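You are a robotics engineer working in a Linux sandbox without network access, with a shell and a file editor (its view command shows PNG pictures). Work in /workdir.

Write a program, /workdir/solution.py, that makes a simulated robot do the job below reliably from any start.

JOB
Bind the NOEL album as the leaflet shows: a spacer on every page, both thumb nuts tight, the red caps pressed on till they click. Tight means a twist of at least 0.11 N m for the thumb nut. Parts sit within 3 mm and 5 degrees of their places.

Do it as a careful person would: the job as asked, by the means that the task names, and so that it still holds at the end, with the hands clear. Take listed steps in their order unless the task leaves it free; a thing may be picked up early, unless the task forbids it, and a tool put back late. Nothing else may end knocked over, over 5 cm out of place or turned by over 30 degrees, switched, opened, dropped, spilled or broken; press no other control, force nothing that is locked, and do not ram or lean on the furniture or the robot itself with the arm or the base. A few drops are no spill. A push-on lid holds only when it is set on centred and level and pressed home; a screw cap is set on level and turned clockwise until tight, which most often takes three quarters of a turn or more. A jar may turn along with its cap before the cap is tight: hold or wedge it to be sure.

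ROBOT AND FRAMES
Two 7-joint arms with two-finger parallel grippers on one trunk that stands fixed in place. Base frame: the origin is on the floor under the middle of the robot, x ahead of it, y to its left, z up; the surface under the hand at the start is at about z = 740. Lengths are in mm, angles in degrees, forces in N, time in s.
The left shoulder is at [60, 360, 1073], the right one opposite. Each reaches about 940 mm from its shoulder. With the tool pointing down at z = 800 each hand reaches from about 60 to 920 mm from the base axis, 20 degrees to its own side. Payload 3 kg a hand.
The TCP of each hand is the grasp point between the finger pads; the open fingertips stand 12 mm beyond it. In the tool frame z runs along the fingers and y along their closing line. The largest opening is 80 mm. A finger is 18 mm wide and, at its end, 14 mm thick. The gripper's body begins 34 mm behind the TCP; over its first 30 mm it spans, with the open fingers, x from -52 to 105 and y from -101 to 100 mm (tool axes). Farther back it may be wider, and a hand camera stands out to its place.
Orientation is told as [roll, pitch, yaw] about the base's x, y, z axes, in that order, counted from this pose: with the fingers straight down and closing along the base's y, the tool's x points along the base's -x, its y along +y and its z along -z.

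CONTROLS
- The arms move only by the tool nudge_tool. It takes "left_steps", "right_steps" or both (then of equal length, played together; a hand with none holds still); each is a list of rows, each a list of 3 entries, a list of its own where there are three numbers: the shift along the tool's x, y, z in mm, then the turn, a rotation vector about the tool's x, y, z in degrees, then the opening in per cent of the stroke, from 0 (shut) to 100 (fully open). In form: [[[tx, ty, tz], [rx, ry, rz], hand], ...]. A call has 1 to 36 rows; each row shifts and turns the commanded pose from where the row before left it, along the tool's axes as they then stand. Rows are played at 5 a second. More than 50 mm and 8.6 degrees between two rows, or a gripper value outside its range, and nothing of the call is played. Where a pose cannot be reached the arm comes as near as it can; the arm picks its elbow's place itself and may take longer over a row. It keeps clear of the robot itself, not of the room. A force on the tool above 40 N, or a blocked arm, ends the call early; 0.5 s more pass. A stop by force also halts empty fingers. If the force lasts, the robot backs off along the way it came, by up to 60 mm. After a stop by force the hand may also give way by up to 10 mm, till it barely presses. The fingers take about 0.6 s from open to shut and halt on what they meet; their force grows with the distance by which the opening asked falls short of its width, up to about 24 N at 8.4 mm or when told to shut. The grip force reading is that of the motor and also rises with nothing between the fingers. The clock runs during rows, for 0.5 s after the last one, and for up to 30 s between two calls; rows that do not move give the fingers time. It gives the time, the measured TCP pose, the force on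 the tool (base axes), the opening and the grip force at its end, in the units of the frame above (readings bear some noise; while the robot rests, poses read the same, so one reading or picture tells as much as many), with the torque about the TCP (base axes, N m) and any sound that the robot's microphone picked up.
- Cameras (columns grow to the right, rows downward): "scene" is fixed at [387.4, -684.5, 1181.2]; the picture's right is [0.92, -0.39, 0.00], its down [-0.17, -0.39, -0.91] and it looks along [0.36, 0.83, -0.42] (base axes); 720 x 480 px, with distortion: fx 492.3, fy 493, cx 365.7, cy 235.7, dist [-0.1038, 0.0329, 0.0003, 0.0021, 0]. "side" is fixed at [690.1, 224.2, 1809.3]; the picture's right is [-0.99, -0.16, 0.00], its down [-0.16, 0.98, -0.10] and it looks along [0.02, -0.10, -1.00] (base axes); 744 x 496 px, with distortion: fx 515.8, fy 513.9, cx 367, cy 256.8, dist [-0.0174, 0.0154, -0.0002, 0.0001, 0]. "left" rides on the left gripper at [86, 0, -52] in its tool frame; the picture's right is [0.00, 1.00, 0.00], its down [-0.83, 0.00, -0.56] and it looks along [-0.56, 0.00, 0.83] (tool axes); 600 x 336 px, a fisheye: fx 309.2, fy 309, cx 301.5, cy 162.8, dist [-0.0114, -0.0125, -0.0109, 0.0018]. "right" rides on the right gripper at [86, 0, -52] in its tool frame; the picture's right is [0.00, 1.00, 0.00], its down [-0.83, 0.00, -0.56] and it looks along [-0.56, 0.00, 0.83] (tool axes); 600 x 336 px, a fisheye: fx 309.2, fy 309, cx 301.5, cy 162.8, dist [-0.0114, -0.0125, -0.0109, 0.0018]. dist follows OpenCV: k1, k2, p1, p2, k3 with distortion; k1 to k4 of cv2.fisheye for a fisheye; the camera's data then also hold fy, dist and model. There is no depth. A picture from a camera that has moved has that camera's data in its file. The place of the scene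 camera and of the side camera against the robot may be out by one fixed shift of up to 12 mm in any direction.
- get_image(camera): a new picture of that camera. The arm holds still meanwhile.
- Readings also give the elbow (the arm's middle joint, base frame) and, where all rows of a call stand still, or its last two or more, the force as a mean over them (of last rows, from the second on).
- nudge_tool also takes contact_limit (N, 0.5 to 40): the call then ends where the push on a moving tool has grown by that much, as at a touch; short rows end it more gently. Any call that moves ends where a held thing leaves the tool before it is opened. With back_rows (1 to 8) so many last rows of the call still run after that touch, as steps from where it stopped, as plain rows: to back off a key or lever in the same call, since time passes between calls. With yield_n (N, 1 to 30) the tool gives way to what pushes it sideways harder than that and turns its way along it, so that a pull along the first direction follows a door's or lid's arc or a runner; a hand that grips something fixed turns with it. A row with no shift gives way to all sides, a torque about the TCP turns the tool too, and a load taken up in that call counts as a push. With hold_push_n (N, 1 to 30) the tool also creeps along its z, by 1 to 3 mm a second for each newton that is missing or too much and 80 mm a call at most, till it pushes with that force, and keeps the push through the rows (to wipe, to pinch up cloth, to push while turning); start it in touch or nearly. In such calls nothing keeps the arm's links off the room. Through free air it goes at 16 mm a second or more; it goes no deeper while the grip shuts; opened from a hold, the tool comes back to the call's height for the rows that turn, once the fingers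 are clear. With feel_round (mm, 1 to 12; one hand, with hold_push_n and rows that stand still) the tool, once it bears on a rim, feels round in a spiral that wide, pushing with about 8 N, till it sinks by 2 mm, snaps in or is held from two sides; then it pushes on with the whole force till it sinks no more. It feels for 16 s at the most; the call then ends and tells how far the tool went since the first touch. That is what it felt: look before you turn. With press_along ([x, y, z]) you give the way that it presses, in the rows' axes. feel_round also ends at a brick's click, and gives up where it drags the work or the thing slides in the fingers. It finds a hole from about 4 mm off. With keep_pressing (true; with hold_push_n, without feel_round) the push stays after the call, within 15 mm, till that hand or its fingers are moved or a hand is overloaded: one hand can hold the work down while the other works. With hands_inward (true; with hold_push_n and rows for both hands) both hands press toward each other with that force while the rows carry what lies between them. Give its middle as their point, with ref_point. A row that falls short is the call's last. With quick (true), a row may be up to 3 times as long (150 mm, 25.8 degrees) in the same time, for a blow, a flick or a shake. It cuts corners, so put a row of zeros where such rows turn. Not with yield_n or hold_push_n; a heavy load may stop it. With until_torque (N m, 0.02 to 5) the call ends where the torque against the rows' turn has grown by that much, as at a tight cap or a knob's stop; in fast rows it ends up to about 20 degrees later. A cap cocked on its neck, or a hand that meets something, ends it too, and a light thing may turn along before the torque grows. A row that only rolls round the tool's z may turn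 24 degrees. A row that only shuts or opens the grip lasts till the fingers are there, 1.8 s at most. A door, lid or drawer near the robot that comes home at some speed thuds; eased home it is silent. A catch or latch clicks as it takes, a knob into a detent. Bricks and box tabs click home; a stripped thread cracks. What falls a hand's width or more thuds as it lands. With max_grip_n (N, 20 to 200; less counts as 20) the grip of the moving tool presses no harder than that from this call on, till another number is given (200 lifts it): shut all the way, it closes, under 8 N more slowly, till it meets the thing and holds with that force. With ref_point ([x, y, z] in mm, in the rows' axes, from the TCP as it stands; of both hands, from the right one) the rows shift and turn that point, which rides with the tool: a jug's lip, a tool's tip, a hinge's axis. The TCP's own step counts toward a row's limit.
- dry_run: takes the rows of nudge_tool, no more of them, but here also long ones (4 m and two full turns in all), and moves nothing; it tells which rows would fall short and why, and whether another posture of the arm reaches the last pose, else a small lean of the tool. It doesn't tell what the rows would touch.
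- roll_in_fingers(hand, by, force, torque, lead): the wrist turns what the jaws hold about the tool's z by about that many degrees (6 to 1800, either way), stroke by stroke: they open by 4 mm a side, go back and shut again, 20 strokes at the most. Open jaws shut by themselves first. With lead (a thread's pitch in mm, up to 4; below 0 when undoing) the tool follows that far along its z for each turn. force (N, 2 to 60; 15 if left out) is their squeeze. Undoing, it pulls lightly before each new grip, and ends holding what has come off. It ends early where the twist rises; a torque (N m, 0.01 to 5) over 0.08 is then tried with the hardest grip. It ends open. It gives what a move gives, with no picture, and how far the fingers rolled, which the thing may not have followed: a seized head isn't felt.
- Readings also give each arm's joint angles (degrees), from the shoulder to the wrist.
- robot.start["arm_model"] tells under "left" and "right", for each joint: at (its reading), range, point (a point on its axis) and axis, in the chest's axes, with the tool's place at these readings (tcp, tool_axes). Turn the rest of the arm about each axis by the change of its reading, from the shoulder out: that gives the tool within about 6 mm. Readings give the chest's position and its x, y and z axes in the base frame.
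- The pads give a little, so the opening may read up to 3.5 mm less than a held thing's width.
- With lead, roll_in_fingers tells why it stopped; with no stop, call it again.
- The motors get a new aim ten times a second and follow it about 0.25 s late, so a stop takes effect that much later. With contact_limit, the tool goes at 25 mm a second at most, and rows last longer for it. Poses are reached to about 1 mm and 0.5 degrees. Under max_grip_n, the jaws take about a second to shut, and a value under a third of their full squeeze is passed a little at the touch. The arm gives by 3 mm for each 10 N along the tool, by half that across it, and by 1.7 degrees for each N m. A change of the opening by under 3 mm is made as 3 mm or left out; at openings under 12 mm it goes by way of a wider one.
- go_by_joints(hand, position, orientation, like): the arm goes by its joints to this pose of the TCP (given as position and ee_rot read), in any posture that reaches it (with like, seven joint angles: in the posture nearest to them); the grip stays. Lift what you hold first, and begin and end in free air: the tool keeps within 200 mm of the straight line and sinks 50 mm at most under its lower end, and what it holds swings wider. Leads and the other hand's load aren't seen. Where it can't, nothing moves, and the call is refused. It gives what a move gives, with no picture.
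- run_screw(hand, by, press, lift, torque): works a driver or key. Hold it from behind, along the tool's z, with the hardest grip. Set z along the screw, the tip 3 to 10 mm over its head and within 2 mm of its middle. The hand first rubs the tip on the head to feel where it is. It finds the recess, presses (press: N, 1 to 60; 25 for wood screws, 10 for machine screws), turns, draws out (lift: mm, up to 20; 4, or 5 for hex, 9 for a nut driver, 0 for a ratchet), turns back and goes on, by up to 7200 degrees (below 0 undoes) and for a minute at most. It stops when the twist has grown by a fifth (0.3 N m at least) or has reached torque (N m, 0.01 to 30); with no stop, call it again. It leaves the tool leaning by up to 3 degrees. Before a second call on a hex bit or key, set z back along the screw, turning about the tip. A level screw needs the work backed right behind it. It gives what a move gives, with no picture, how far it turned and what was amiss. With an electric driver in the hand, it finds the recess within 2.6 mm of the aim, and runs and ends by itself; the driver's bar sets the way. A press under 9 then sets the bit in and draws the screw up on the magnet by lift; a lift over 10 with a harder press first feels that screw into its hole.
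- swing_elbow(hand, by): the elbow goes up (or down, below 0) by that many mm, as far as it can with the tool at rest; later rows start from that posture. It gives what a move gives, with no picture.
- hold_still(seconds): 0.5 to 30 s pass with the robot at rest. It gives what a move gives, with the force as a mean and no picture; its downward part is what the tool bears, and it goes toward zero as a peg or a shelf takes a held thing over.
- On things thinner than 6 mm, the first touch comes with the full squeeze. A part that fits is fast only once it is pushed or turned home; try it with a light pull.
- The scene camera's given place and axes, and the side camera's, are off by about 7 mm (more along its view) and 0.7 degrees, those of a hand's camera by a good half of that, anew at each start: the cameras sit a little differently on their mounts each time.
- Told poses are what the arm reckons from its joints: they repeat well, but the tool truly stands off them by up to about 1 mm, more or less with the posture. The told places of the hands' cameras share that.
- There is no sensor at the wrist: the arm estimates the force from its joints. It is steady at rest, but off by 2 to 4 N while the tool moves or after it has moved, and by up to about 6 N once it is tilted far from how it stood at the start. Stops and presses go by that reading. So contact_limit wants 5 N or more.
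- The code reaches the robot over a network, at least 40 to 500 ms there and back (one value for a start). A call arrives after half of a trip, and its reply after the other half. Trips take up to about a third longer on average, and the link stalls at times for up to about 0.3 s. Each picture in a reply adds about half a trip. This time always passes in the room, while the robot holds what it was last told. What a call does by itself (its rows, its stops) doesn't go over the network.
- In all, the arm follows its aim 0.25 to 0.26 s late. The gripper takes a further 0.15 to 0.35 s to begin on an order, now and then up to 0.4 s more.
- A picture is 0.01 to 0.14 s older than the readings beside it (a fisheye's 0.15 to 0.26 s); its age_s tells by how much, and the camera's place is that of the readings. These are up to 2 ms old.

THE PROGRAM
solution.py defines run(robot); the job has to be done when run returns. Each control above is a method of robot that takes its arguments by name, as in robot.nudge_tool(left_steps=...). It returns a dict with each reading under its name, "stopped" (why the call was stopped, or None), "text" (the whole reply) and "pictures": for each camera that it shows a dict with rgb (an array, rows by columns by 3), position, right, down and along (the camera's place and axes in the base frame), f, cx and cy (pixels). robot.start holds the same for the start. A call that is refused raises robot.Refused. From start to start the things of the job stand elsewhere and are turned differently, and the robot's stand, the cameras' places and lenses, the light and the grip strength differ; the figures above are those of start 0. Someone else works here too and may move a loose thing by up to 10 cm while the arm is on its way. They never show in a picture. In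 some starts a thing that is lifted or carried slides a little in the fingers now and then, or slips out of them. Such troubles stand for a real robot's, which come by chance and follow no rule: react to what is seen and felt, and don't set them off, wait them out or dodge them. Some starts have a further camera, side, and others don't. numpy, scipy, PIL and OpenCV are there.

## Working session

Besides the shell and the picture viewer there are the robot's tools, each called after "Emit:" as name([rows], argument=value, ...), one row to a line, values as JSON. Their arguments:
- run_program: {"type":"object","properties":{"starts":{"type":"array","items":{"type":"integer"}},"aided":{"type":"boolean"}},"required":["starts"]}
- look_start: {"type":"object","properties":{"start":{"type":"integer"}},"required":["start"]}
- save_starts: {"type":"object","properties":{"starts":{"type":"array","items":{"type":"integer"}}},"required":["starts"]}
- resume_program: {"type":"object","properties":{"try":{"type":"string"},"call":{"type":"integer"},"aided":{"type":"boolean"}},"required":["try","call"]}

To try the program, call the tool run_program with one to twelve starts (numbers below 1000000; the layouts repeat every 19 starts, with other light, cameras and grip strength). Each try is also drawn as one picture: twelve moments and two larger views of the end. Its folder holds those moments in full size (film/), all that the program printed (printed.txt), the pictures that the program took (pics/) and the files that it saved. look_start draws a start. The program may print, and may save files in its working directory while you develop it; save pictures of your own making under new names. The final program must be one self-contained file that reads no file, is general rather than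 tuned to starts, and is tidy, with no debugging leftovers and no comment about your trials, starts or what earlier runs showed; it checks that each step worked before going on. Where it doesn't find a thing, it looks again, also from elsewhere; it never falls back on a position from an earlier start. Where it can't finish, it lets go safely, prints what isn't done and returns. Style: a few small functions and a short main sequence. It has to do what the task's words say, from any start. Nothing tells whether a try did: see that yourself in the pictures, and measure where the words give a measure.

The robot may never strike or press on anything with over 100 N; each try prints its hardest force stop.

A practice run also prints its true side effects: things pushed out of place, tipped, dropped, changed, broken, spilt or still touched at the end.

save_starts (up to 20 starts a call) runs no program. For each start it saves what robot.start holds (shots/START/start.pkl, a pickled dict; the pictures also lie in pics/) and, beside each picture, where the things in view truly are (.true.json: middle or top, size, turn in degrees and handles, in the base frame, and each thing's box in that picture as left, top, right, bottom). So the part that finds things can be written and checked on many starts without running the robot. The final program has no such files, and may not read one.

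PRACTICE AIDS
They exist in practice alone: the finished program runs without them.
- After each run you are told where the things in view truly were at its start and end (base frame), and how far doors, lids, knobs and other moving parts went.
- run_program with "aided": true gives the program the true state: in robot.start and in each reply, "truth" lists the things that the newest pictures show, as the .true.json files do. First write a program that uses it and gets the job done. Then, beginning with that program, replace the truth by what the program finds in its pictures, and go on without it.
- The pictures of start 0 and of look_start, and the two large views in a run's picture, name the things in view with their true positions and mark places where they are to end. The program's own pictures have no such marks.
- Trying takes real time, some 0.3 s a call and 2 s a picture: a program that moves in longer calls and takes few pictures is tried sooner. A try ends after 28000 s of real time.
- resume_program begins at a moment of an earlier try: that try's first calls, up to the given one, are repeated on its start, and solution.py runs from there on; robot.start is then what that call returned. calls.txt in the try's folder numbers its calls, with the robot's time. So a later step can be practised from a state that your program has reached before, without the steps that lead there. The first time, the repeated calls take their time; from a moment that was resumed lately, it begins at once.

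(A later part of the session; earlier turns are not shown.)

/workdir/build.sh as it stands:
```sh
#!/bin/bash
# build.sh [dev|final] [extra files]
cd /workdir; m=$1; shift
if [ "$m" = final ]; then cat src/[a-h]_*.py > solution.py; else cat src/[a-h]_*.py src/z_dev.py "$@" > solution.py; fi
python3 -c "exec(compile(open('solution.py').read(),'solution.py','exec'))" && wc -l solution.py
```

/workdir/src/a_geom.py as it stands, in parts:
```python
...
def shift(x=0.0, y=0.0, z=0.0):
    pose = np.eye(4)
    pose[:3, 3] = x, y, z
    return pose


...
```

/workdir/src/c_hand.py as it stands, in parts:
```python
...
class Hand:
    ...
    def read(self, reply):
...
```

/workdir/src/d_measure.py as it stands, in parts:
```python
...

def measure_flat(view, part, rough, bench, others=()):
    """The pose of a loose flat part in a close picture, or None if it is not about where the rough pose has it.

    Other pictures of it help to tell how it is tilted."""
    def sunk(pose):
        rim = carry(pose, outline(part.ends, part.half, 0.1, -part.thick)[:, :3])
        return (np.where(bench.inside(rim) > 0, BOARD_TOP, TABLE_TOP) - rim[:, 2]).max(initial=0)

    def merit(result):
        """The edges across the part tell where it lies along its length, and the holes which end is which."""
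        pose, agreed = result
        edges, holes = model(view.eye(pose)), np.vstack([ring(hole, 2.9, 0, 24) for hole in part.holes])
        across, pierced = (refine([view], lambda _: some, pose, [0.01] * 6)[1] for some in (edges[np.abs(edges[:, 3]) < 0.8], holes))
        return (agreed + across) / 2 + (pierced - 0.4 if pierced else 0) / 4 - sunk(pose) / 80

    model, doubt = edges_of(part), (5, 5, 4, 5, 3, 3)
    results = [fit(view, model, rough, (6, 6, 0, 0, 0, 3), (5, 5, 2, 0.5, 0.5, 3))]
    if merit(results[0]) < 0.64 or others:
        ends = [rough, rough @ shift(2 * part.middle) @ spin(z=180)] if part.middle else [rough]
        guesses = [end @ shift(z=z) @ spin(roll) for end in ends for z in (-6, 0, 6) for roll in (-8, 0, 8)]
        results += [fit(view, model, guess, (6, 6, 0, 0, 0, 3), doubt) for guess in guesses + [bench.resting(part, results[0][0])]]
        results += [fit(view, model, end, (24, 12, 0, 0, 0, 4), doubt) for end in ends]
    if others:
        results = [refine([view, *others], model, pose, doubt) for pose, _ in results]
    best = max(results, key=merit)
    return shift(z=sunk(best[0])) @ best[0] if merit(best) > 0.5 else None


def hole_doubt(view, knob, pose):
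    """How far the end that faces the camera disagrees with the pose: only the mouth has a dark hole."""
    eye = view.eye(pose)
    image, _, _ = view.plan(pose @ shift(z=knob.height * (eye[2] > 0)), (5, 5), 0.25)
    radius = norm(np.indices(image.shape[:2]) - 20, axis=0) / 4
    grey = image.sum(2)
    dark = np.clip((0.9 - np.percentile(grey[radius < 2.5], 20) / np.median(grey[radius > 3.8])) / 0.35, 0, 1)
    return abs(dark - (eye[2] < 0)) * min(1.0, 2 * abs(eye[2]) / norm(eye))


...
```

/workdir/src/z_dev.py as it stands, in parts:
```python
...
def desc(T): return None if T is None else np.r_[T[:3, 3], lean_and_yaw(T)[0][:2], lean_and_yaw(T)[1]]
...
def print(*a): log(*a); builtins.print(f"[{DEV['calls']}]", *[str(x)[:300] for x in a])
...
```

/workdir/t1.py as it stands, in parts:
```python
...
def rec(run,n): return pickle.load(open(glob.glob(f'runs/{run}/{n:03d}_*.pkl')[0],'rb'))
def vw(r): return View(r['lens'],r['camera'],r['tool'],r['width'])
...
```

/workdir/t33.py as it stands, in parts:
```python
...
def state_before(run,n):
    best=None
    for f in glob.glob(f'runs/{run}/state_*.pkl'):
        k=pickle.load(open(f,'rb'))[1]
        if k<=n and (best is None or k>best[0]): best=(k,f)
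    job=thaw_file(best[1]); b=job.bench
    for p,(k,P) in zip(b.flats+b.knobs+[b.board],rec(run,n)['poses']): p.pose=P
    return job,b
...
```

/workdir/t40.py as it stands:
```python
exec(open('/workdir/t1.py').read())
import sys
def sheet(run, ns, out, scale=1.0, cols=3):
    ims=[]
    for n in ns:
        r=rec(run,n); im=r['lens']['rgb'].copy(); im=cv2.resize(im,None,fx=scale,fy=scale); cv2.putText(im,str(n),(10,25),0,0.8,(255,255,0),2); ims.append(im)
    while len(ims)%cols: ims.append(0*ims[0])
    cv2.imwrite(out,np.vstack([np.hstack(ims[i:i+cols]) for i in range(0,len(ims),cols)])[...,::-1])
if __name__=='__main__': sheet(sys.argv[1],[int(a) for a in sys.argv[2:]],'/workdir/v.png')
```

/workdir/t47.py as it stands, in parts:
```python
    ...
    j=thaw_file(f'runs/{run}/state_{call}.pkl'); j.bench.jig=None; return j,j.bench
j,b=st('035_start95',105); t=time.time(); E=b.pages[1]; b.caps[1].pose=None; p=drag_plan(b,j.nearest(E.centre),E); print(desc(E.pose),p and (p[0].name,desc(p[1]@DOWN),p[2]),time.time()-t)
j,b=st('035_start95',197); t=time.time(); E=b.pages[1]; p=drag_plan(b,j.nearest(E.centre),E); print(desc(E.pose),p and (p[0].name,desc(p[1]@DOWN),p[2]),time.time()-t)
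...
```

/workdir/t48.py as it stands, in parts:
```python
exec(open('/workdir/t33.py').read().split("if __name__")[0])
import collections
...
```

```bash
cd /workdir; sed -n 77,200p src/d_measure.py; cat src/e_plan.py
```

```text
def measure_pinned(views, knob, seat):
    """Where a nut or cap stands on its pin, from the lines of sight to its top; None if it is not there."""
    top, sighted = np.array([0, 0, 0.85 * knob.height]), False
    weights, total = np.diag([1.0, 1.0, 0.0]), np.zeros(3)
    for view in views:
        pose, agreed = fit(view, edges_of(knob), seat @ shift(z=2.5), (1.5, 1.5, 3, 0, 0, 0), (1.5, 1.5, 2, 0.1, 0.1, 0.1))
        if agreed - colour_doubt(view, knob, pose) > 0.42:
            point = carry(inv(seat) @ pose, top)
            ray = (point - view.eye(seat)) / norm(point - view.eye(seat))
            across = 25 * (np.eye(3) - np.outer(ray, ray))
            weights, total, sighted = weights + across, total + across @ point, True
    return seat @ shift(*np.linalg.solve(weights, total) - top) if sighted else None


def measure_seated(view, part):
    """The pose of a flat part that should lie in its seat, but may hang higher on the pins."""
    if part.pattern is not None:
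        return trace(view, part, part.pose @ shift(z=2), 6, 5)
    return fit(view, edges_of(part), part.pose @ shift(z=7), (1, 1, 10, 0, 0, 0), (0.1, 0.1, 3, 0.5, 2, 0.7))


# ------------------------------------------------------------------ choosing grips and places

SPARE = 12.0  # the fingers open this much wider than a part before they take it


def gap(ground, tool, width):
    """How far a hand that is about to grip something of a width stands above the things under it."""
    points = carry(tool, underside(width, width + SPARE))
    return (points[:, 2] - ground(points)).min()


def in_sight(ground, tool, point):
    """Whether nothing stands between the camera on a tool and a point."""
    ray = np.linspace(point, carry(tool, CAMERA), 40)
    return (ray[:, 2] > ground(ray)).all()


def vantage(hand, ground, point, height, yaw):
    """A tool pose over a point from which the camera sees it, with about that yaw if that can be."""
    poses = [frame(point + [0, 0, height], yaw + turn) @ DOWN for turn in (0, 25, -25, 180, 60, -60, 120, -120)]
    return hand.leaning(max(poses, key=lambda pose: (abs(hand.twist(pose)) <= 156, in_sight(ground, pose, point + [0, 0, 5]))), most=25)


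def span(part, grip):
    """How wide a part is between the fingers of a grip."""
    return float(np.ptp(part.extent[np.abs(grip[:3, 1]).argmax()]))


def handiest(grips):
    return [grip for _, grip in sorted(grips, key=lambda g: g[0])]


def flat_grips(part, final, rolls=(0, 1.5, -1.5, 3, -3, 4.5, -4.5), pitches=(0, 5, -5)):
    """Tool poses in a flat part's frame, handiest first. A final grip keeps the holes in view."""
    if final:
        best, spots = (46, range(22, 53, 6)) if part.ends[1] > 50 else (0, [0])
    else:
        best, spots = part.middle, range(part.ends[0] + 12, part.ends[1] - 11, 6)
    grips = []
    for flip, roll, pitch in itertools.product((0,) if final else (0, 180), rolls, pitches):
        tool = spin(roll, pitch) @ spin(z=flip) @ shift(z=FINGER) @ DOWN
        for x, lap in itertools.product(spots, (2.5, 1, -0.8, 1.3 - part.thick)):
            sink = part.thick + lap + part.half * abs(np.sin(np.radians(roll)))
            cost = abs(x - best) / 15 + abs(roll) + abs(pitch) / 4 + (min(2.5, part.thick - 1) - lap) ** 2 / 2 + flip / 1000
            grips.append((cost, shift(x, 0, -sink) @ tool))
    return handiest(grips)


def knob_grip(tips, pitch, aside=0.0):
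    """A tool pose in the frame of an upright nut or cap, with the fingertips at a height."""
    return shift(z=tips) @ spin(y=pitch) @ shift(aside, 0, FINGER) @ DOWN


def upright_grips(highest, pitches, asides=(0,), yaws=range(0, 360, 15)):
    """Tool poses in the frame of an upright nut or cap, with the fingertips up to a height, handiest first."""
    return handiest((abs(pitch) / 5 + abs(aside) + (tips - 2.5) ** 2 / 2, spin(z=yaw) @ knob_grip(tips, pitch, aside))
                    for yaw, pitch, aside, tips in itertools.product(yaws, pitches, asides, (2.5, 3.5, 4.5, 5.5, 7)) if tips <= highest)


def any_grips(hand, part):
    """The grips with which a hand may move a part from where it lies, handiest first."""
    if isinstance(part, Flat):
        plumb = -np.degrees(np.arcsin(part.pose[2, 1]))
        grips, across = flat_grips(part, False), replace(part, ends=(-part.half, part.half), half=part.ends[1])
        if part.middle == 0:
            grips += [spin(z=90) @ grip for grip in flat_grips(across, False, pitches=(0, 5, -5, 15, -15))]
        return grips + flat_grips(part, False, [roll for roll in plumb + np.arange(-3, 4) if 5 < abs(roll) < 17])
    tipping = [shift(z=part.height / 2) @ spin(y=lean - part.tilt) @ spin(z=flip) @ shift(z=FINGER - depth) @ DOWN
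               for lean, depth, flip in itertools.product((38, 32, 25) if part.tilt else (), (2.5, 1, 0), (0, 180))]
    pitches, asides = (0, 5, -5, 12, -12, 20, -20), (0, 3, -3, 5.5, -5.5)
    if part.tilt == 90:
        plain = [grip for skew in (0, 18, -18) for grip in upright_grips(part.radius - 1, pitches, asides, range(skew, 360 + skew, 90))]
    else:
        plain = upright_grips(part.height - 4.5, pitches, asides)
    plain = [inv(part.posed((0, 0, 0), 0, part.tilt)) @ grip for grip in plain]
    above = shift(*part.centre) @ DOWN
    lean = inv(part.pose) @ hand.leaning(above, most=25) @ inv(above) @ part.pose
    return tipping + plain + [lean @ grip for grip in plain if tilt_of(lean) > 0]


def final_grips(hand, part, seat):
    """The grips with which a hand can bring a part to its seat, handiest first.

    At the end of the arm's reach, a flat part may have to lean a little, and a nut or cap is gripped aslant."""
    if isinstance(part, Knob):
        shares = {pitch: np.mean([hand.can(seat @ spin(z=yaw) @ knob_grip(3, pitch)) for yaw in range(0, 360, 5)])
                  for pitch in (0, -4, 4, -8, 8, -12, -16)}
        return upright_grips(part.height - 5, [pitch for pitch, share in shares.items() if share >= 0.7 * max(shares.values())])
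    grips = flat_grips(part, True)
    leans = [tilt_of(inv(seat @ grip) @ hand.leaning(seat @ grip, seat[:3, 3], 6)) for grip in grips]
    return handiest((lean, grip) for lean, grip in zip(np.round(leans), grips) if lean < 6)


def serves(hand, ground, part, pose, grip, leeway=0.0):
    """Whether a hand can make a grip on a part in a pose, and see the part."""
    tool = pose @ grip
    return (hand.can(tool, leeway) and gap(ground, tool, span(part, grip)) >= 0.6 - leeway
            and in_sight(ground, tool, carry(tool, [0, 0, FINGER - 5 - leeway])))


def first_serving(hand, ground, part, pose, grips):
    """The first of some final grips with which a hand can take a part from a pose, if there is one."""
    if tilt_of(pose) < 45:
        return next((grip for grip in grips if serves(hand, ground, part, pose, grip)), None)


def flat_stands(bench, part, bearers):
    """Poses in which a flat part lies firmly on the spacers' rests and the bearers there, or else on the board.

    With each come the poses in which it may be let go: flat, or with one edge raised if it is held aslant."""
    ground, taken = bench.ground([part], 0), zone(bench.known([part] + bench.row + bearers), 5)
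    local = np.array(list(itertools.product(np.arange(*part.ends, 2.0), np.arange(-part.half, part.half + 1, 2.0), [0])))
    level = frame((0, 0, 0), yaw_of(bench.back.pose) + 90 * (part is bench.label))
    spots = [rest.centre + level[:3, 0] * along for along in sorted(range(-30, 30, 5), key=abs) for rest in bench.row]
    for spot in spots + bench.free_spots(part):
        pose = shift(*spot[:2]) @ level @ shift(-part.middle)
        points = carry(pose, local)
        heights = ground(points)
        bearing = local[heights > heights.max() - 1.5] - [part.middle, 0, 0]
        margin = [np.ptp(part.ends) / 15, 4] if part.photo is None else [20, 6]
        if (bearing[:, :2].min(0) <= np.negative(margin)).all() and (bearing[:, :2].max(0) >= margin).all() and not taken(points).any():
            pose = shift(z=heights.max() + part.thick) @ pose
            yield pose, [pose @ shift(z=part.half * abs(np.sin(np.radians(roll)))) @ spin(roll) for roll in (0, 5, -5, 10, -10, 15, -15)]


def knob_stands(bench, knob):
    """Free places for a nut or cap: how it will stand there, and the poses in which it may be let go.

    One that lies or stands on its head is let go leaning, so that it tips over by a quarter turn in all, or else as it is."""
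    tilt, spots = knob.tilt, bench.free_spots(knob)
    yaws = yaw_of(knob.pose @ spin(y=-tilt)) + np.array(sorted(range(-180, 180, 15), key=abs))
    for spot in spots[:60 if tilt else None]:
        yield knob.posed(spot, yaws[0], max(0, tilt - 90)), [knob.posed(spot, yaw, max(0, tilt - 62)) for yaw in yaws]
    for spot in spots if tilt else []:
        if norm((spot - knob.centre)[:2]) > 30:
            yield knob.posed(spot, yaws[0], tilt), [knob.posed(spot, yaw, tilt) for yaw in yaws]


def relay_plan(bench, hands, binder, part, finals):
    """A hand, its grip, the pose to let go in and the pose that the part then takes.

    There the binding hand can take the part with one of the final grips; with none given, any free place will do."""
    ground, holders = bench.ground([part]), []
    if isinstance(part, Knob) and part.tilt == 180:
        part.pose = easiest_seat(hands[0], ground, part.width, [part.pose @ spin(z=yaw) for yaw in range(0, 360, 15)], any_grips(hands[0], part)[0])
    for hand in hands:
        grips = (grip for grip in any_grips(hand, part) if serves(hand, ground, part, part.pose, grip))
        holders += [(hand, grip) for grip in itertools.islice(grips, 40)]
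    bearers = [spacer for spacer in bench.spacers if spacer not in bench.bound and finals and part not in bench.spacers]
    stands = flat_stands(bench, part, bearers) if isinstance(part, Flat) else knob_stands(bench, part)
    for stand, releases in itertools.islice(stands, 250 if holders else 0):
        reaching = [(hand, grip) for hand, grip in holders if hand.slack(shift(*stand[:3, 3]) @ DOWN) > -30]
        if reaching and (not finals or first_serving(binder, ground, part, stand, finals) is not None):
            for (hand, grip), release in itertools.product(reaching, releases):
                if serves(hand, ground, part, release, grip):
                    return hand, grip, release, stand
    return None


def footprint(part):
    """Points of the rim on which a part lies, their outward directions, and points of its top to press on."""
    if isinstance(part, Flat):
        pose, edges = part.pose, outline(np.add(part.ends, (1.5, -1.5)), part.half - 1.5, 0.1, -part.thick)
        spots = [(part.middle, share * part.half, 3 * bool(part.photo)) for share in (0, 0.3, -0.3)]
    else:
        pose, edges, spots = frame(part.centre), ring((0, 0), part.radius - 1.5, -part.rise, 24), [(0, 0, part.rise)]
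    return carry(pose, edges[:, :3]), np.cross(edges[:, 3:], [0, 0, 1]) @ pose[:3, :3].T, carry(pose, spots)


def free_drags(bench, hands, part):
    """Free ways to slide a part, shortest first, each with a hand and the pose in which its shut fingers bear on the part."""
    ground, bare = bench.ground([part]), bench.ground([part], 0)
    rim, outward, spots = footprint(part)
    tools = [(hand, spot, fingertips(hand, ground, spot)) for hand in hands for spot in spots]
    for length, heading in itertools.product((14, 22, 30, 38, 46, 54, 66, 80, 100, 125, 150), range(0, 360, 15)):
        way = carry(spin(z=yaw_of(bench.board.pose) + heading), [length, 0, 0])
        stages, front = np.arange(0, 1.05, 4 / length)[:, None, None] * way, rim[outward @ way > 0.2 * length]
        strays = bench.inside(rim + way).min() < 0 < bench.inside(part.centre) or not bench.near(part.centre + 1.5 * way)
        if strays or (bare(front + stages) > np.maximum(front[:, 2] + 1, bare(front))).any():
            continue
        for hand, spot, tool in tools:
            tool = shift(*-way) @ hand.leaning(shift(*way) @ tool, spot + way, 8)
            points = carry(tool, underside(0, 0)) + stages
            if hand.can(tool) and hand.can(shift(*way) @ tool, 1) and (points[..., 2] > ground(points) + 0.5).all():
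                yield hand, tool, way
                break


def drag_plan(bench, hands, part):
    """The best drag, if any is of use: it brings a part into the open, and a flat one to where it lies level and can be gripped."""
    if isinstance(part, Knob) and part.centre[2] > BOARD_TOP + 10:
        return None
    ground, bare, wide = (bench.ground([part], margin) for margin in (1.5, 0, 6))
    rim, grips = footprint(part)[0], flat_grips(part, False, (0, 4.5, -4.5), [0]) if isinstance(part, Flat) else []

    def openness(points):
        return np.mean((wide(points) == bare(points)) & (bare(points) <= BOARD_TOP))

    def merit(hand, way):
        gain = 1.5 * (openness(rim + way) - openness(rim)) - norm(way) / 80
        stand = bench.resting(part, shift(*way) @ part.pose) if grips else None
        if grips and tilt_of(stand) < 5 and first_serving(hand, ground, part, stand, grips) is not None:
            gain += 3 - tilt_of(stand) / 4
        return gain

    drags = [(merit(hand, way), (hand, tool, way)) for hand, tool, way in free_drags(bench, hands, part)]
    return max([(0, None)] + drags, key=lambda drag: drag[0])[1]


def easiest_seat(hand, ground, width, seats, grip):
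    """Of seats that differ only in their turn, the one that leaves the hand most room."""
    def ease(seat):
        tool = seat @ grip
        return min(hand.slack(tool), 9) - abs(hand.twist(tool)) / 100 - 50 * (abs(hand.twist(tool)) > 150) + 5 * min(gap(ground, tool, width), 0)
    return max(seats, key=ease)


def fingertips(hand, ground, point):
    """The handiest pose of the shut fingers with their tips at a point."""
    tips = shift(z=FINGER) @ DOWN
    return hand.leaning(easiest_seat(hand, ground, 0, [frame(point, yaw) for yaw in range(0, 360, 10)], tips) @ tips, point)


def screwing_axis(hand, seat):
    """The seat of a nut, leant as little toward a distant shoulder as the nut's play allows."""
    tool = seat @ shift(z=15) @ DOWN
    return hand.leaning(tool, seat[:3, 3], 1.5) @ inv(tool) @ seat


def longest_stroke(hand, axis, grip):
    """The longest clockwise stroke that a hand can make with a grip on a nut: its angle and the nut's pose at its start."""
    def fine(yaw):
        tool = axis @ spin(z=-yaw) @ grip
        return hand.can(tool, 1) and abs(hand.twist(tool)) < 150

    yaws = max((list(yaws) for good, yaws in itertools.groupby(np.arange(0, 720, 7.5), fine) if good), key=len, default=[0])
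    return min(270, yaws[-1] - yaws[0]), axis @ spin(z=-yaws[0])
```

```bash
cd /workdir; sed -n 1,290p src/f_job.py
```

```text
# ------------------------------------------------------------------ the job

class Job:
    def __init__(self, robot):
        self.robot = robot
        self.hands = [Hand(robot, "left"), Hand(robot, "right")]
        self.hand = self.binder = self.bench = self.load = self.held = None
        self.level = 0.0

    @property
    def girth(self):
        """How wide the load is between the fingers."""
        return span(self.load, inv(self.held))

    def use(self, hand):
        """Let one hand work, with the other out of its way."""
        for other in self.hands:
            if other is not hand:
                other.park()
        self.hand, hand.parked = hand, False
        return hand

    def go(self, goal):
        """Travel to a tool pose, high enough to clear everything on the way, also if a flat load droops."""
        hand, points = self.hand, underside(0, 80)
        if isinstance(self.load, Flat):
            rim = carry(self.held, outline(self.load.ends, self.load.half, 0.1, -self.load.thick)[:, :3])
            points = np.vstack([points, rim + np.abs(rim[:, :1]) * [0, 0, 0.15]])
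        ground, need = self.bench.ground([self.load], 9), BOARD_TOP + 24 + FINGER
        for pose in hand.path(hand.pose, goal, 12):
            there = carry(pose, points)
            need = max(need, pose[2, 3] + (ground(there) - there[:, 2]).max() + 10)
        hand.travel(goal, need)

    def touch(self, tool, above):
        """Lower the shut fingers from above toward a pose until they meet something. Gives how far over the pose that is."""
        self.hand.opening = 0
        self.go(shift(z=above) @ tool)
        self.hand.feel(shift(z=-5) @ tool, 5, pace=2)
        return (self.hand.pose - tool)[2, 3]

    def look_from(self, pose, opening):
        """Take a picture from a tool pose, or from as much higher as the open fingers need."""
        self.hand.opening = opening
        self.go(shift(z=max(0, 4 - gap(self.bench.ground(), pose, opening - SPARE))) @ pose)
        return self.hand.look()

    # ---- finding things

    def overview(self, hand, along, across=-20):
        """A picture of the board from above."""
        spot = carry(self.bench.board.pose, [along, across, 255])
        self.use(hand).travel(frame(spot, 180) @ spin(y=25) @ DOWN, 900)
        return hand.look()

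    def survey(self):
        """Calibrate both cameras and find all parts."""
        bench = self.bench = Bench(find_board([hand.look() for hand in self.hands]))
        views = []
        for hand in self.hands[::-1]:
            yaw = calibrate(self.use(hand), bench.board.pose @ shift(-150 * hand.side, -35))
            bench.board.pose = frame(bench.board.pose[:3, 3], yaw)
            views += [self.overview(hand, -along * hand.side) for along in (340, 110)]
        doubt = (9, 9, 0.2, 0.05, 0.05, 0.5)
        rough, _ = fit(views[1], edges_of(bench.board), frame(find_board(views)[:3, 3], yaw), (21, 21, 0, 0, 0, 0), doubt)
        bench.move_board(refine(views, edges_of(bench.board), rough, doubt)[0])
        for hand, view in zip(self.hands, views[2::-2]):
            hand.squint = inv(refine([view], edges_of(bench.board), bench.board.pose, doubt)[0]) @ bench.board.pose
        bench.find_flats(views, bench.flats, [yaw % 180])
        bench.note_rests()
        for part in bench.flats:
            self.locate(part)
        self.find_posts()
        for knob in bench.knobs:
            self.find_knob(knob, views, 0.6, [])

    def follow_board(self):
        """The board is loose: see where it has slid to."""
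        board = self.bench.board
        view = self.overview(self.hand, -340 * self.hand.side)
        for reach, turn, enough in ((15, 2, 0.85), (70, 5, 0.5)):
            pose, agreed = fit(view, edges_of(board), board.pose, (reach, reach, 0, 0, 0, turn), (9, 9, 0.2, 0.05, 0.05, 1))
            if agreed > enough:
                return self.bench.move_board(pose @ self.hand.squint)

    def nearest(self, point):
        """The hands, the one that reaches a point more easily first."""
        return sorted(self.hands, key=lambda hand: -hand.slack(shift(*point) @ DOWN))

    def close_up(self, part, point):
        """A picture from close by of a point where a part may be."""
        hand = self.use(self.nearest(point)[0])
        return self.look_from(vantage(hand, self.bench.ground([part]), point, 56, hand.heading(point) - 20 * hand.side), 60)

    def find_knob(self, knob, views, least, barren):
        """Look closely where pictures from above suggest a nut or cap. Places without it are noted as barren."""
        for likelihood, point in self.bench.knob_spots(views, knob)[:8]:
            if knob.pose is None and likelihood > least and all(norm(point - other) > 10 for other in barren):
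                knob.pose = measure_knob(self.close_up(knob, point), knob, frame(point), self.bench)
                barren.append(point)

    def find_flat(self, part, views):
        """Look closely where pictures from above show a flat part."""
        self.bench.find_flats(views, [part] + [other for other in self.bench.flats if other.pose is None])
        if part.pose is not None and part is not self.bench.back:
            above = min(views, key=lambda view: norm(view.eye(part.pose @ shift(part.middle))))
            part.pose = measure_flat(self.close_up(part, part.centre), part, part.pose, self.bench, [above])

    def locate(self, part, near=None):
        """Search for a part whose place is not known: first near a point, then all over."""
        bench, barren = self.bench, []
        rounds = [(0.56, (300, 80, -80, -300), -20), (0.48, (400, 220, 20, -160, -340), -90), (0.3, (360, 130, -130, -340), 30)]
        if near is not None:
            along = np.clip(carry(inv(bench.board.pose), near)[0], -380, 380)
            rounds.insert(0, (0.6, (along - 35, along + 35), -40))
        for least, alongs, across in rounds:
            if part.pose is not None:
                return
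            views = []
            for along in alongs:
                side = np.sign(carry(bench.board.pose, [along, 0, 0])[1] + 120 * self.hand.side)
                views.append(self.overview(self.hands[int(side < 0)], along, across))
            if isinstance(part, Flat):
                self.find_flat(part, views)
            else:
                self.find_knob(part, views, least, barren)
        if part.pose is None:
            raise Trouble(f"the {part.name} was not found")

    def find_posts(self):
        """Measure the back cover from close by; the hand that reaches its posts best will bind."""
        back = self.bench.back
        ends = [back.pose, back.pose @ shift(2 * back.middle) @ spin(z=180)]
        for end in sorted(ends, key=lambda pose: -pose[:3, 0] @ self.bench.board.pose[:3, 0]):
            goal = end @ shift(50, 0, 65) @ DOWN
            self.binder = self.use(max(self.hands, key=lambda hand: hand.slack(goal)))
            self.binder.travel(self.binder.leaning(goal), 840)
            view = self.binder.look()
            pose, agreed = fit(view, edges_of(back), end, (15, 6, 0, 0, 0, 1.5), (5, 5, 2, 0.3, 0.3, 2))
            if min(agreed, refine([view], lambda eye: post_edges(eye, 2), pose, [0.3] * 6)[1]) > 0.4:
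                back.pose = levelled(pose)
                self.bench.jig = inv(self.bench.board.pose) @ back.pose
                return
        raise Trouble("the posts were not found")

    def inspect(self, part, grip):
        """Look at a loose part from just above a grip. Tells whether it lies about as was thought."""
        hand, before, ground = self.hand, part.pose, self.bench.ground([part])
        if isinstance(part, Knob) and part.tilt == 90:
            view = self.look_from(vantage(hand, ground, part.centre, 38, yaw_of(before @ spin(y=-90))), 45)
        else:
            view = self.look_from(hand.leaning(shift(z=30) @ before @ grip), span(part, grip) + SPARE if isinstance(part, Flat) else 45)
        part.pose = (measure_flat if isinstance(part, Flat) else measure_knob)(view, part, before, self.bench)
        if part.pose is None:
            self.locate(part, before[:3, 3])
            return False
        if part is self.bench.cover:
            part.pattern = tints(view, part, part.pose)
        change = six_of(inv(before) @ part.pose)
        return norm(change[:3]) < 7 and norm(change[3:]) < 8 and serves(hand, ground, part, part.pose, grip, 1)

    # ---- moving things

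    def pick(self, part, grip):
        hand, bench, goal, width = self.hand, self.bench, part.pose @ grip, span(part, grip)
        hand.opening = width + SPARE
        if norm(six_of(inv(hand.pose) @ goal)[3:]) > 20:
            self.go(shift(z=30) @ goal)
        hand.move(shift(z=15) @ goal, pace=15, rest=1)
        bare = isinstance(part, Flat) and gap(lambda points: BOARD_TOP, goal, width) < 2.2
        touched = hand.feel(shift(z=-3) @ goal, 5, pace=2) if bare else hand.feel(goal)
        if not touched:
            hand.settle([0, 0, 0], goal[:3, 3], 0.25 if isinstance(part, Flat) and carry(grip, [0, 0, FINGER])[2] > -3 else 0.7)
        if hand.pose[2, 3] > goal[2, 3] + 1.5:
            bench.note_bump(hand.pose, hand.width)
            raise Trouble(f"the fingers met something beside the {part.name}")
        if touched:
            hand.lift(0.5)
        hand.grip(0)
        if not hand.holds(width):
            raise Trouble(f"the fingers missed the {part.name}")
        self.load, self.held, part.fallen, bench.bumps = part, inv(hand.pose) @ part.pose, False, []
        if isinstance(part, Knob):
            self.check_load(hand.look())
        if not hand.draw(22):
            if hand.holds(width):
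                self.release()
            raise Trouble(f"the {part.name} did not come up with the fingers")
        if isinstance(part, Flat):
            self.check_load(hand.look())

    def check_load(self, view, play=3):
        """Measure how the part sits in the fingers."""
        hand, part = self.hand, self.load
        if not hand.holds(self.girth):
            raise Trouble(f"the {part.name} is not in the fingers")
        pose, agreed = measure_held(view, part, self.held, play)
        if agreed < 0.4:
            raise Trouble(f"the {part.name} sits badly in the fingers")
        self.held = inv(hand.pose) @ pose

    def release(self, rise=30):
        self.hand.grip(self.girth + SPARE - 2)
        self.load = None
        self.hand.lift(rise)

    def put(self, pose, stand):
        """Set the load down in a pose, from which it comes to stand in another."""
        hand = self.hand
        self.go(hand.leaning(shift(z=14) @ pose @ inv(self.held)))
        with contextlib.suppress(Trouble):
            self.check_load(hand.look())
        hand.feel(shift(z=0.4) @ hand.leaning(pose @ inv(self.held)), 6)
        self.load.pose = stand
        self.release()

    def relay(self, part, finals):
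        """Bring a part to a better place, if there is a way to. It stays if it is not where it was thought."""
        plan = relay_plan(self.bench, self.nearest(part.centre), self.binder, part, finals)
        if plan:
            hand, grip, release, stand = plan
            self.use(hand)
            if self.inspect(part, grip):
                self.pick(part, grip)
                self.put(release, stand)
        return plan is not None

    def drag(self, part):
        """Slide a part that cannot be gripped where it lies into the open, if there is a way to."""
        plan = drag_plan(self.bench, self.nearest(part.centre), part)
        if plan:
            hand, tool, way = plan
            self.use(hand)
            self.touch(tool, 12)
            hand.play(hand.path(hand.pose, shift(*way) @ hand.pose, 1.5 if tilt_of(part.pose) > 8 else 3), hold_push_n=7)
            hand.lift(25)
            part.pose, part.fallen = None, True
            self.follow_board()
            self.locate(part, tool[:3, 3] + way)
        return plan is not None

    def make_room(self, part, drag_first):
        """Move a nut or cap that is in the way of a part; else slide the part, or move a flat part beside it."""
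        bench = self.bench
        if bench.bumps:
            return bench.bumps.clear()
        busy, beside = bench.busy([]), zone([part], 22)
        loose = sorted(bench.known(bench.rests + bench.bound), key=lambda other: norm(other.centre - part.centre))
        knobs = [knob for knob in loose if knob in bench.knobs and (busy(knob.centre) or norm(knob.centre - part.centre) < 45)]
        flats = [flat for flat in loose if flat not in bench.knobs + [part] and beside(footprint(flat)[0]).any()]
        movers = knobs + ([part] + flats if drag_first else flats + [part])
        if not any(self.relay(mover, []) or (i >= len(knobs) and self.drag(mover)) for i, mover in enumerate(movers)):
            bench.forget(part.centre)
            part.pose = None
            raise Trouble(f"there is no way to take the {part.name}")

    def fetch(self, part, seat):
        """Get a part into the binding hand, held so that it can go to its seat."""
        finals = final_grips(self.binder, part, seat)
        for tries in range(10):
            self.locate(part)
            if isinstance(part, Flat) and part.middle == 0 and part.pose[:3, 0] @ seat[:3, 0] < 0:
                part.pose = part.pose @ spin(z=180)
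            grip = first_serving(self.binder, self.bench.ground([part]), part, part.pose, finals)
            if grip is not None:
                self.use(self.binder)
                if self.inspect(part, grip):
                    return self.pick(part, grip)
            elif not self.relay(part, finals):
                self.make_room(part, drag_first=tries % 3 < 2)
        raise Trouble(f"the {part.name} could not be fetched")

    # ---- mishaps

    def let_go(self):
        """Put back what the hand still holds and get it clear. Gives the part that it has lost, if any."""
        hand, part = self.hand, self.load
        if part and hand.holds(self.girth):
            hand.grip(0)
        if part and hand.holds(self.girth) and hand.draw(30):
            return self.put(part.pose, part.pose)
        if part:
            self.load, part.pose, part.fallen = None, None, True
        hand.grip(max(hand.opening, hand.width + 10))
        hand.draw(30)
        return part

    def recover(self):
```

```bash
cd /workdir; sed -n 291,560p src/f_job.py; cat t33.py
```

```text
        spot = self.hand.pose[:3, 3]
        lost = self.let_go()
        self.follow_board()
        if lost:
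            self.locate(lost, spot)

    def attempt(self, action, *args):
        """Carry out a step, again if it goes wrong. Tells whether it was done."""
        for tries in range(10):
            try:
                if tries:
                    self.recover()
                action(*args)
                return True
            except (Trouble, self.robot.Refused) as trouble:
                print("Mishap:", trouble)
        return False

    def stand_clear(self):
        with contextlib.suppress(Trouble, self.robot.Refused):
            self.let_go()
            self.hand.park()

    # ---- binding

    def aim(self, pose, lowest):
        """The tool pose that holds the load in a pose, leant enough to go on down to the lowest one."""
        tool = self.hand.leaning(lowest @ inv(self.held), lowest[:3, 3])
        return self.hand.leaning(shift(*pose[:3, 3] - lowest[:3, 3]) @ tool, pose[:3, 3])

    def follow_album(self, view, base):
        """The album has play in its jig: see where the posts or the front cover now are."""
        bench = self.bench
        view = view.without((part.pose, part.extent) for part in bench.bound if part in [bench.label, *bench.knobs])
        if self.load:
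            view.hide(self.hand.pose @ self.held, *self.load.extent)
        for reach, for_cover, for_posts in ((5, 0.35, 0.45), (14, 0.22, 0.36)):
            if base is bench.cover:
                pose, agreed = trace(view, base, base.pose, reach + 1)
            else:
                posts = functools.partial(post_edges, bottom=self.level + 1)
                pose, agreed = fit(view, posts, base.pose, (reach, reach, 0, 0, 0, 0), (4, 4, 0.7, 0.05, 0.05, 0.4))
            if agreed > (for_cover if base is bench.cover else for_posts):
                return bench.move_album(levelled(pose) @ inv(base.pose))
        raise Trouble("the album is not where it was")

    def sight(self, base, seat, pose):
        """Hold the load in a pose beside its pins and see where both are. The poses are in the base's frame."""
        self.go(self.aim(base.pose @ pose, base.pose @ seat))
        view = self.hand.look()
        self.check_load(view)
        self.follow_album(view, base)

    def approach(self, base, seat, over, depth):
        """Bring the load just over its pins, and lower it until it meets something or is that deep on them."""
        hand, goal = self.hand, self.aim(base.pose @ shift(z=2.5) @ over, base.pose @ seat)
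        hand.move(goal, pace=12, rest=2)
        hand.settle(self.held[:3, 3], (goal @ self.held)[:3, 3])
        hand.feel(shift(z=-2.5 - depth) @ hand.pose, *((6, 2) if isinstance(self.load, Flat) else (5, 1.5)))

    def thread(self, part, base, seat, tips, aside):
        """Lower a flat part over two pins of the base. The seat and the pins' tips are in the base's frame."""
        hand, over = self.hand, shift(z=tips + part.thick - seat[2, 3]) @ seat
        for nudge in ((0, 0), (0, 0), (0.9, 0), (-0.9, 0), (0, 0.9), (0, -0.9)):
            self.sight(base, seat, shift(*aside) @ over)
            self.approach(base, seat, shift(*nudge) @ over, 4)
            self.check_load(hand.look(), play=0)
            if (inv(base.pose @ over) @ hand.pose @ self.held)[2, 3] < -2.2:
                break
            hand.lift(10)
        else:
            raise Trouble(f"the {part.name} did not go onto its pins")
        self.lower(part, base.pose @ shift(*nudge) @ seat)
        if base is self.bench.back:  # drawn taut on both posts, it cannot turn along with the first nut
            hand.move(shift(*1.4 * PLAY * base.pose[:3, 0]) @ hand.pose, rest=2)
        self.release(35)
        self.check_seat(part)

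    def lower(self, part, seat):
        """Slide the flat part in the fingers down its pins, from a little aside if it catches."""
        hand, goal = self.hand, self.aim(seat, seat)
        goal = shift(z=max(0.6, 1.0 - gap(self.bench.ground([part], 0.5), goal, self.girth))) @ goal
        for aside in ((0, 0), (0.8, 0), (-0.8, 0), (0, 0.8), (0, -0.8)):
            if hand.pose[2, 3] < goal[2, 3] + 1.5:
                break
            if any(aside):
                hand.move(shift(*(goal - hand.pose)[:2, 3] + aside, 2) @ hand.pose)
            hand.feel(shift(*aside) @ goal, 10, pace=5, rest=0)
        part.pose = seat

    def check_seat(self, part):
        """See that a flat part has come down into its seat, or else press it down and feel. Then it is part of the album."""
        hand, bench = self.hand, self.bench
        pose, agreed = measure_seated(hand.look(), part)
        if agreed < 0.35 or pose[2, 3] > part.pose[2, 3] + 3:
            height = self.touch(fingertips(hand, bench.ground(), part.pose[:3, 3]), POST + 8 - self.level)
            hand.lift(40)
            if not -0.6 * part.thick < height < 2.5:
                part.pose, part.fallen = pose, True
                raise Trouble(f"the {part.name} does not lie in its seat")
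        elif part is bench.cover:
            part.pose = levelled(pose)
        bench.bound.append(part)

    def stack(self, part):
        """Put a page, a spacer or the front cover on the posts."""
        back, seat = self.bench.back, shift(z=self.level + part.thick)
        self.fetch(part, back.pose @ seat)
        self.thread(part, back, seat, POST, (24, 0, 6))
        self.level += part.thick

    def label(self):
        """Put the label on the front cover's brads."""
        label, cover = self.bench.label, self.bench.cover
        seat = shift(np.mean(BRADS), 0, label.thick)
        self.fetch(label, cover.pose @ seat)
        self.thread(label, cover, seat, BRAD, (30, 0, 25))

    def line_up(self, knob, seat, tip):
        """Hold a nut or cap beside its pin and check both. Gives its pose on the pin's tip, in the front cover's frame."""
        held, over = self.held, shift(z=tip - seat[2, 3]) @ seat
        self.sight(self.bench.cover, seat, shift(*-22 * (seat @ inv(held))[:2, 0], 12) @ over)
        if (self.held - held)[0, 3] > 0.9:  # to the camera, sliding down looks like a shift along the tool's x
            raise Trouble(f"the {knob.name} slid in the fingers")
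        return over

    def leave(self, knob):
        """Let go of a nut or cap that is now part of the album."""
        knob.pose, self.load = levelled(self.hand.pose @ self.held), None
        self.bench.bound.append(knob)
        self.hand.grip(knob.width + SPARE - 2)

    def unbind(self, knob):
        self.bench.bound.remove(knob)
        knob.fallen, knob.clicked = True, False
        raise Trouble(f"the {knob.name} is not on its pin")

    def gauge(self, knob, spot, views=()):
        """Look at a nut or cap on the pin at a spot of the front cover. Gives how high it stands over its seat."""
        bench, hand = self.bench, self.use(self.binder)
        if norm((hand.pose - knob.pose)[:3, 3]) > 50:
            hand.opening = 30
            self.go(hand.leaning(bench.cover.pose @ frame(spot) @ shift(z=45) @ DOWN))
        views = [*views, hand.look()]
        self.follow_album(views[-1], bench.cover)
        seat = bench.cover.pose @ frame(spot)
        pose = measure_pinned(views, knob, seat)
        knob.pose = knob.pose if pose is None else pose
        return knob.pose[2, 3] - seat[2, 3]

    def start_nut(self, nut, spot):
        """Set a thumb nut on the post at a spot of the front cover and give it its first turn."""
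        hand, cover = self.binder, self.bench.cover
        axis = screwing_axis(hand, cover.pose @ frame(spot))
        self.fetch(nut, axis)
        angle, start = longest_stroke(hand, axis, inv(self.held))
        seat = inv(cover.pose) @ start
        over = self.line_up(nut, seat, STUD)
        try:
            self.approach(cover, seat, over, 5.5)
            hand.screw(cover.pose @ seat, angle)
        finally:  # it may have caught the thread, and would take the album along
            self.leave(nut)

    def regrip(self, nut, spot):
        """Take a nut that is on its post anew. Gives its height, its axis and the angle that the hand can turn."""
        hand, cover = self.binder, self.bench.cover
        axis = screwing_axis(hand, cover.pose @ frame(spot))
        grips = [knob_grip(4 - pitch / 7, pitch) for pitch in (0, -4, -8, -12, -16)]
        angle, start, grip = max(((*longest_stroke(hand, axis, grip), grip) for grip in grips), key=lambda plan: plan[0])
        behind = hand.look()
        hand.move(shift(*(nut.pose - start)[:3, 3]) @ start @ grip, pace=10, rest=2)
        height = self.gauge(nut, spot, [behind])
        start = shift(*(nut.pose - start)[:3, 3] - [0, 0, min(height, 0)]) @ start
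        hand.settle([0, 0, 0], (start @ grip)[:3, 3])
        hand.grip(0)
        if not hand.holds(nut.width):
            self.unbind(nut)
        return height, start, angle

    def screw(self, nut, spot):
        """Screw a thumb nut down until two more turns hardly lower it, and the hand feels a twist well over the one asked."""
        hand, turned, heights = self.binder, 0, {}
        if nut not in self.bench.bound:
            self.start_nut(nut, spot)
        else:
            self.gauge(nut, spot)
        while turned < 5500:
            heights[turned], axis, angle = self.regrip(nut, spot)
            earlier = [height for then, height in heights.items() if then <= turned - 700]
            down = heights[turned] < 1.6 and earlier and earlier[-1] < heights[turned] + 0.7
            stalled = hand.screw(axis, angle, **({"until_torque": 0.16} if down else {}))
            hand.grip(nut.width + SPARE - 2)
            nut.pose = shift(z=-np.clip(heights[turned], 0, LEAD * angle / 360)) @ nut.pose
            if down and stalled:
                hand.lift(30)
                return self.follow_board()
            turned += max(angle, 60)
        raise Trouble("the thumb nut does not get tight")

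    def start_cap(self, cap, spot):
        """Set a cap on the brad at a spot of the front cover and press it with the fingers that hold it."""
        hand, cover = self.binder, self.bench.cover
        self.fetch(cap, cover.pose @ frame(spot))
        seats = [cover.pose @ frame(spot, yaw) for yaw in range(0, 360, 10)]
        seat = inv(cover.pose) @ easiest_seat(hand, self.bench.ground([cap]), cap.width, seats, inv(self.held))
        self.approach(cover, seat, self.line_up(cap, seat, BRAD), 5.5)
        cap.clicked = hand.push(28)
        if not cap.clicked and (inv(cover.pose) @ hand.pose @ self.held)[2, 3] > BRAD - 0.3:
            raise Trouble("the cap did not go onto its brad")
        self.leave(cap)
        hand.lift(20)

    def centre(self, cap, seat):
        """Close the fingers round a cap from two sides, which brings it right over its brad."""
        hand, grip = self.hand, knob_grip(4.5, 0)
        for turn in (0, 90):
            hand.grip(cap.width + SPARE + 2)
            side = easiest_seat(hand, self.bench.ground([cap]), cap.width, [seat @ spin(z=turn + flip) for flip in (0, 180)], grip)
            tool = hand.leaning(side @ grip, seat[:3, 3])
            self.go(shift(z=14) @ tool)
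            if not hand.feel(tool):
                hand.grip(0)
            if not hand.holds(cap.width):
                self.unbind(cap)
        hand.grip(cap.width + SPARE)
        hand.lift(14)

    def tap(self, cap, seat):
        """Press on the top of a cap with the fingers shut."""
        hand, loose = self.hand, seat @ shift(z=2.5)
        self.touch(fingertips(hand, self.bench.ground(), carry(loose, [0, 0, cap.height])), 5)
        cap.clicked |= hand.push(30)
        cap.pose = seat if cap.clicked else loose
        hand.lift(12)
        hand.grip(30)

    def press(self, cap, spot):
        """Press a cap onto the brad at a spot of the front cover until it clicks."""
        if cap not in self.bench.bound:
            self.start_cap(cap, spot)
        for taps in range(4):
            if self.gauge(cap, spot) < (1.8 if cap.clicked else 0.9) and (cap.clicked or taps > 1):
                return
            self.centre(cap, self.bench.cover.pose @ frame(spot))
            self.tap(cap, self.bench.cover.pose @ frame(spot))
        raise Trouble("the cap does not click home")


def run(robot):
    job = Job(robot)
    surveyed, bench = job.attempt(job.survey), job.bench
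    spacers = sorted(bench.spacers, key=lambda spacer: -job.binder.side * spacer.centre[1]) if surveyed else bench.spacers
    steps = [(part, job.stack, part) for part in [*itertools.chain(*zip(bench.pages, spacers)), bench.cover]]
    steps += [(nut, job.screw, nut, (-PLAY, y, 0)) for nut, y in zip(bench.nuts, (-PITCH, PITCH))]
    steps += [(bench.label, job.label)]
    steps += [(cap, job.press, cap, (x, 0, bench.label.thick)) for cap, x in zip(bench.caps, BRADS)]
    while surveyed and steps and job.attempt(*steps[0][1:]):
        steps.pop(0)
    job.stand_clear()
    print("Not done: " + ", ".join(part.name for part, *_ in steps) if steps else "The album is bound.")
exec(open('/workdir/t1.py').read()); DBG=True
def state_before(run,n):
    best=None
    for f in glob.glob(f'runs/{run}/state_*.pkl'):
        k=pickle.load(open(f,'rb'))[1]
        if k<=n and (best is None or k>best[0]): best=(k,f)
    job=thaw_file(best[1]); b=job.bench
    for p,(k,P) in zip(b.flats+b.knobs+[b.board],rec(run,n)['poses']): p.pose=P
    return job,b
if __name__=='__main__':
  for run,n in (('025_start51',156),('025_start68',175),('025_start68',74),('025_start68',83)):
    job,b=state_before(run,n); part=[p for p in b.flats if p.pose is None][0]; part.fallen=True; t=time.time()
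    b.find_flats([vw(rec(run,n)),vw(rec(run,n+1))],[part]); print('=>',run,part.name,part.pose is not None and desc(part.pose),time.time()-t)
```

```bash
cd /workdir; ./build.sh dev; cat t1.py; cat > t49.py <<'EOF'
exec(open('/workdir/t33.py').read().split("if __name__")[0])
src=open('/workdir/src/d_measure.py').read()
a=src.index('def measure_flat'); z=src.index('def hole_doubt')
exec(src[a:z].replace('def measure_flat','def mf').replace("return shift(z=sunk(best[0])) @ best[0] if merit(best) > 0.5 else None","return shift(z=sunk(best[0])) @ best[0], merit(best), best[1], merit(results[0])"))
def go(run,cases):
  for n,o in cases:
    job,b=state_before(run,n); E=b.pages[1]; t=time.time()
    if E.pose is None: print(n,'no pose'); continue
    P,m,a,m0=mf(vw(rec(run,n)),E,E.pose,b,[vw(rec(run,o))] if o else []); print(n,desc(E.pose),'->',desc(P),'merit %.2f agreed %.2f first %.2f'%(m,a,m0),round(time.time()-t,1))
go('037_start95',((69,67),(70,0),(75,0),(76,0),(78,0),(84,82),(85,0)))
go('035_start95',((39,37),(46,44),(47,0),(54,52),(58,56),(65,63),(71,70),(72,0)))
EOF
python3 t49.py
```

```text
2018 solution.py
exec(open('lib.py').read())
def rec(run,n): return pickle.load(open(glob.glob(f'runs/{run}/{n:03d}_*.pkl')[0],'rb'))
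def vw(r): return View(r['lens'],r['camera'],r['tool'],r['width'])
nut,_,cap,_=Bench(np.eye(4)).knobs; back,pages,spacers,cover,label=make_kit()
def thaw_file(path):
    table,_=pickle.load(open(glob.glob(path)[0],'rb')); objs={i:object.__new__(globals()[c]) for i,(c,_) in table.items()}
    def dec(o):
        if isinstance(o,tuple) and len(o)==2 and isinstance(o[0],str) and o[0]=='@': return objs[o[1]]
        return [dec(x) for x in o] if isinstance(o,list) else o
    for i,(c,d) in table.items(): vars(objs[i]).update({k:dec(v) for k,v in d.items()})
    return objs[0]
def last(run): return thaw_file(sorted(glob.glob(f'runs/{run}/state_*.pkl'),key=lambda f:int(f.split('_')[-1][:-4]))[-1])
69 [ 766.12 -148.84  767.51   -2.52    6.05   -3.8 ] -> [ 939.82 -161.88  747.88    0.59    5.95  175.75] merit 0.44 agreed 0.57 first 0.41 7.0
70 [ 940.01 -162.96  749.43    0.34    4.77  175.28] -> [ 938.54 -161.92  750.67    0.29    4.62  175.92] merit 0.47 agreed 0.58 first 0.47 6.0
75 [691.88 173.54 760.1    0.     0.   -87.79] -> [695.05 151.13 760.03  -0.48  -0.06 -88.14] merit 0.92 agreed 0.79 first 0.51 5.1
76 [696.27  -1.68 769.38   0.19  -5.26  91.89] -> [695.19   1.43 772.03   0.18  -1.44  91.91] merit 0.49 agreed 0.69 first 0.42 5.3
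78 [697.89  -3.32 772.19   0.43  -4.84  91.73] -> [690.11 175.14 769.97   0.29  -2.68 -88.13] merit 0.56 agreed 0.72 first 0.43 7.1
84 [716.74 152.45 762.92  -1.49   1.03 -86.09] -> [716.   151.44 758.79  -0.25  10.83 -86.26] merit 0.92 agreed 0.66 first 0.91 6.3
85 [716.07 151.47 758.58  -0.31  10.71 -86.3 ] -> [716.04 151.4  758.8   -0.76  10.86 -86.3 ] merit 0.93 agreed 0.84 first 0.93 0.3
39 [818.3  -19.96 757.71  -0.03   0.11 -90.26] -> [817.54 -19.89 755.84   0.04 -12.6  -90.37] merit 0.87 agreed 0.75 first 0.87 6.3
46 [810.47  -7.55 755.93   0.48 -10.25 -90.15] -> [810.25  -8.87 757.78   1.49  -8.57 -89.12] merit 0.71 agreed 0.62 first 0.70 6.2
47 [809.61  -8.25 757.46   1.23  -5.34 -89.43] -> [810.71  -8.94 754.96   0.09 -10.35 -90.6 ] merit 0.97 agreed 0.86 first 0.61 4.5
54 [808.46 -18.44 758.9    1.75   1.8  -89.15] -> [813.02 -14.82 757.21  -0.96  15.69 -90.66] merit 0.51 agreed 0.47 first 0.46 6.2
58 [806.97 -18.8  757.75   2.26   3.45 -88.58] -> [806.08 -19.22 756.26   0.93  -9.58 -88.79] merit 0.81 agreed 0.65 first 0.58 6.3
65 [798.89 -15.51 752.34   0.     0.   -84.27] -> [797.87 -15.85 752.94   0.45  -6.61 -84.6 ] merit 0.69 agreed 0.62 first 0.64 6.2
71 [752.83 476.49 757.91   0.     0.   -89.83] -> [752.56 476.63 755.24  -0.21  -0.43 -89.85] merit 0.83 agreed 0.63 first 0.83 6.4
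72 [752.56 476.62 755.24  -0.19  -0.41 -89.86] -> [752.24 485.47 755.84  -0.13  -0.37 -89.8 ] merit 0.55 agreed 0.57 first 0.55 4.2
```

```bash
cd /workdir; python3 t40.py 037_start95 67 69 70 75 76 78
```

```text
(no output)
```

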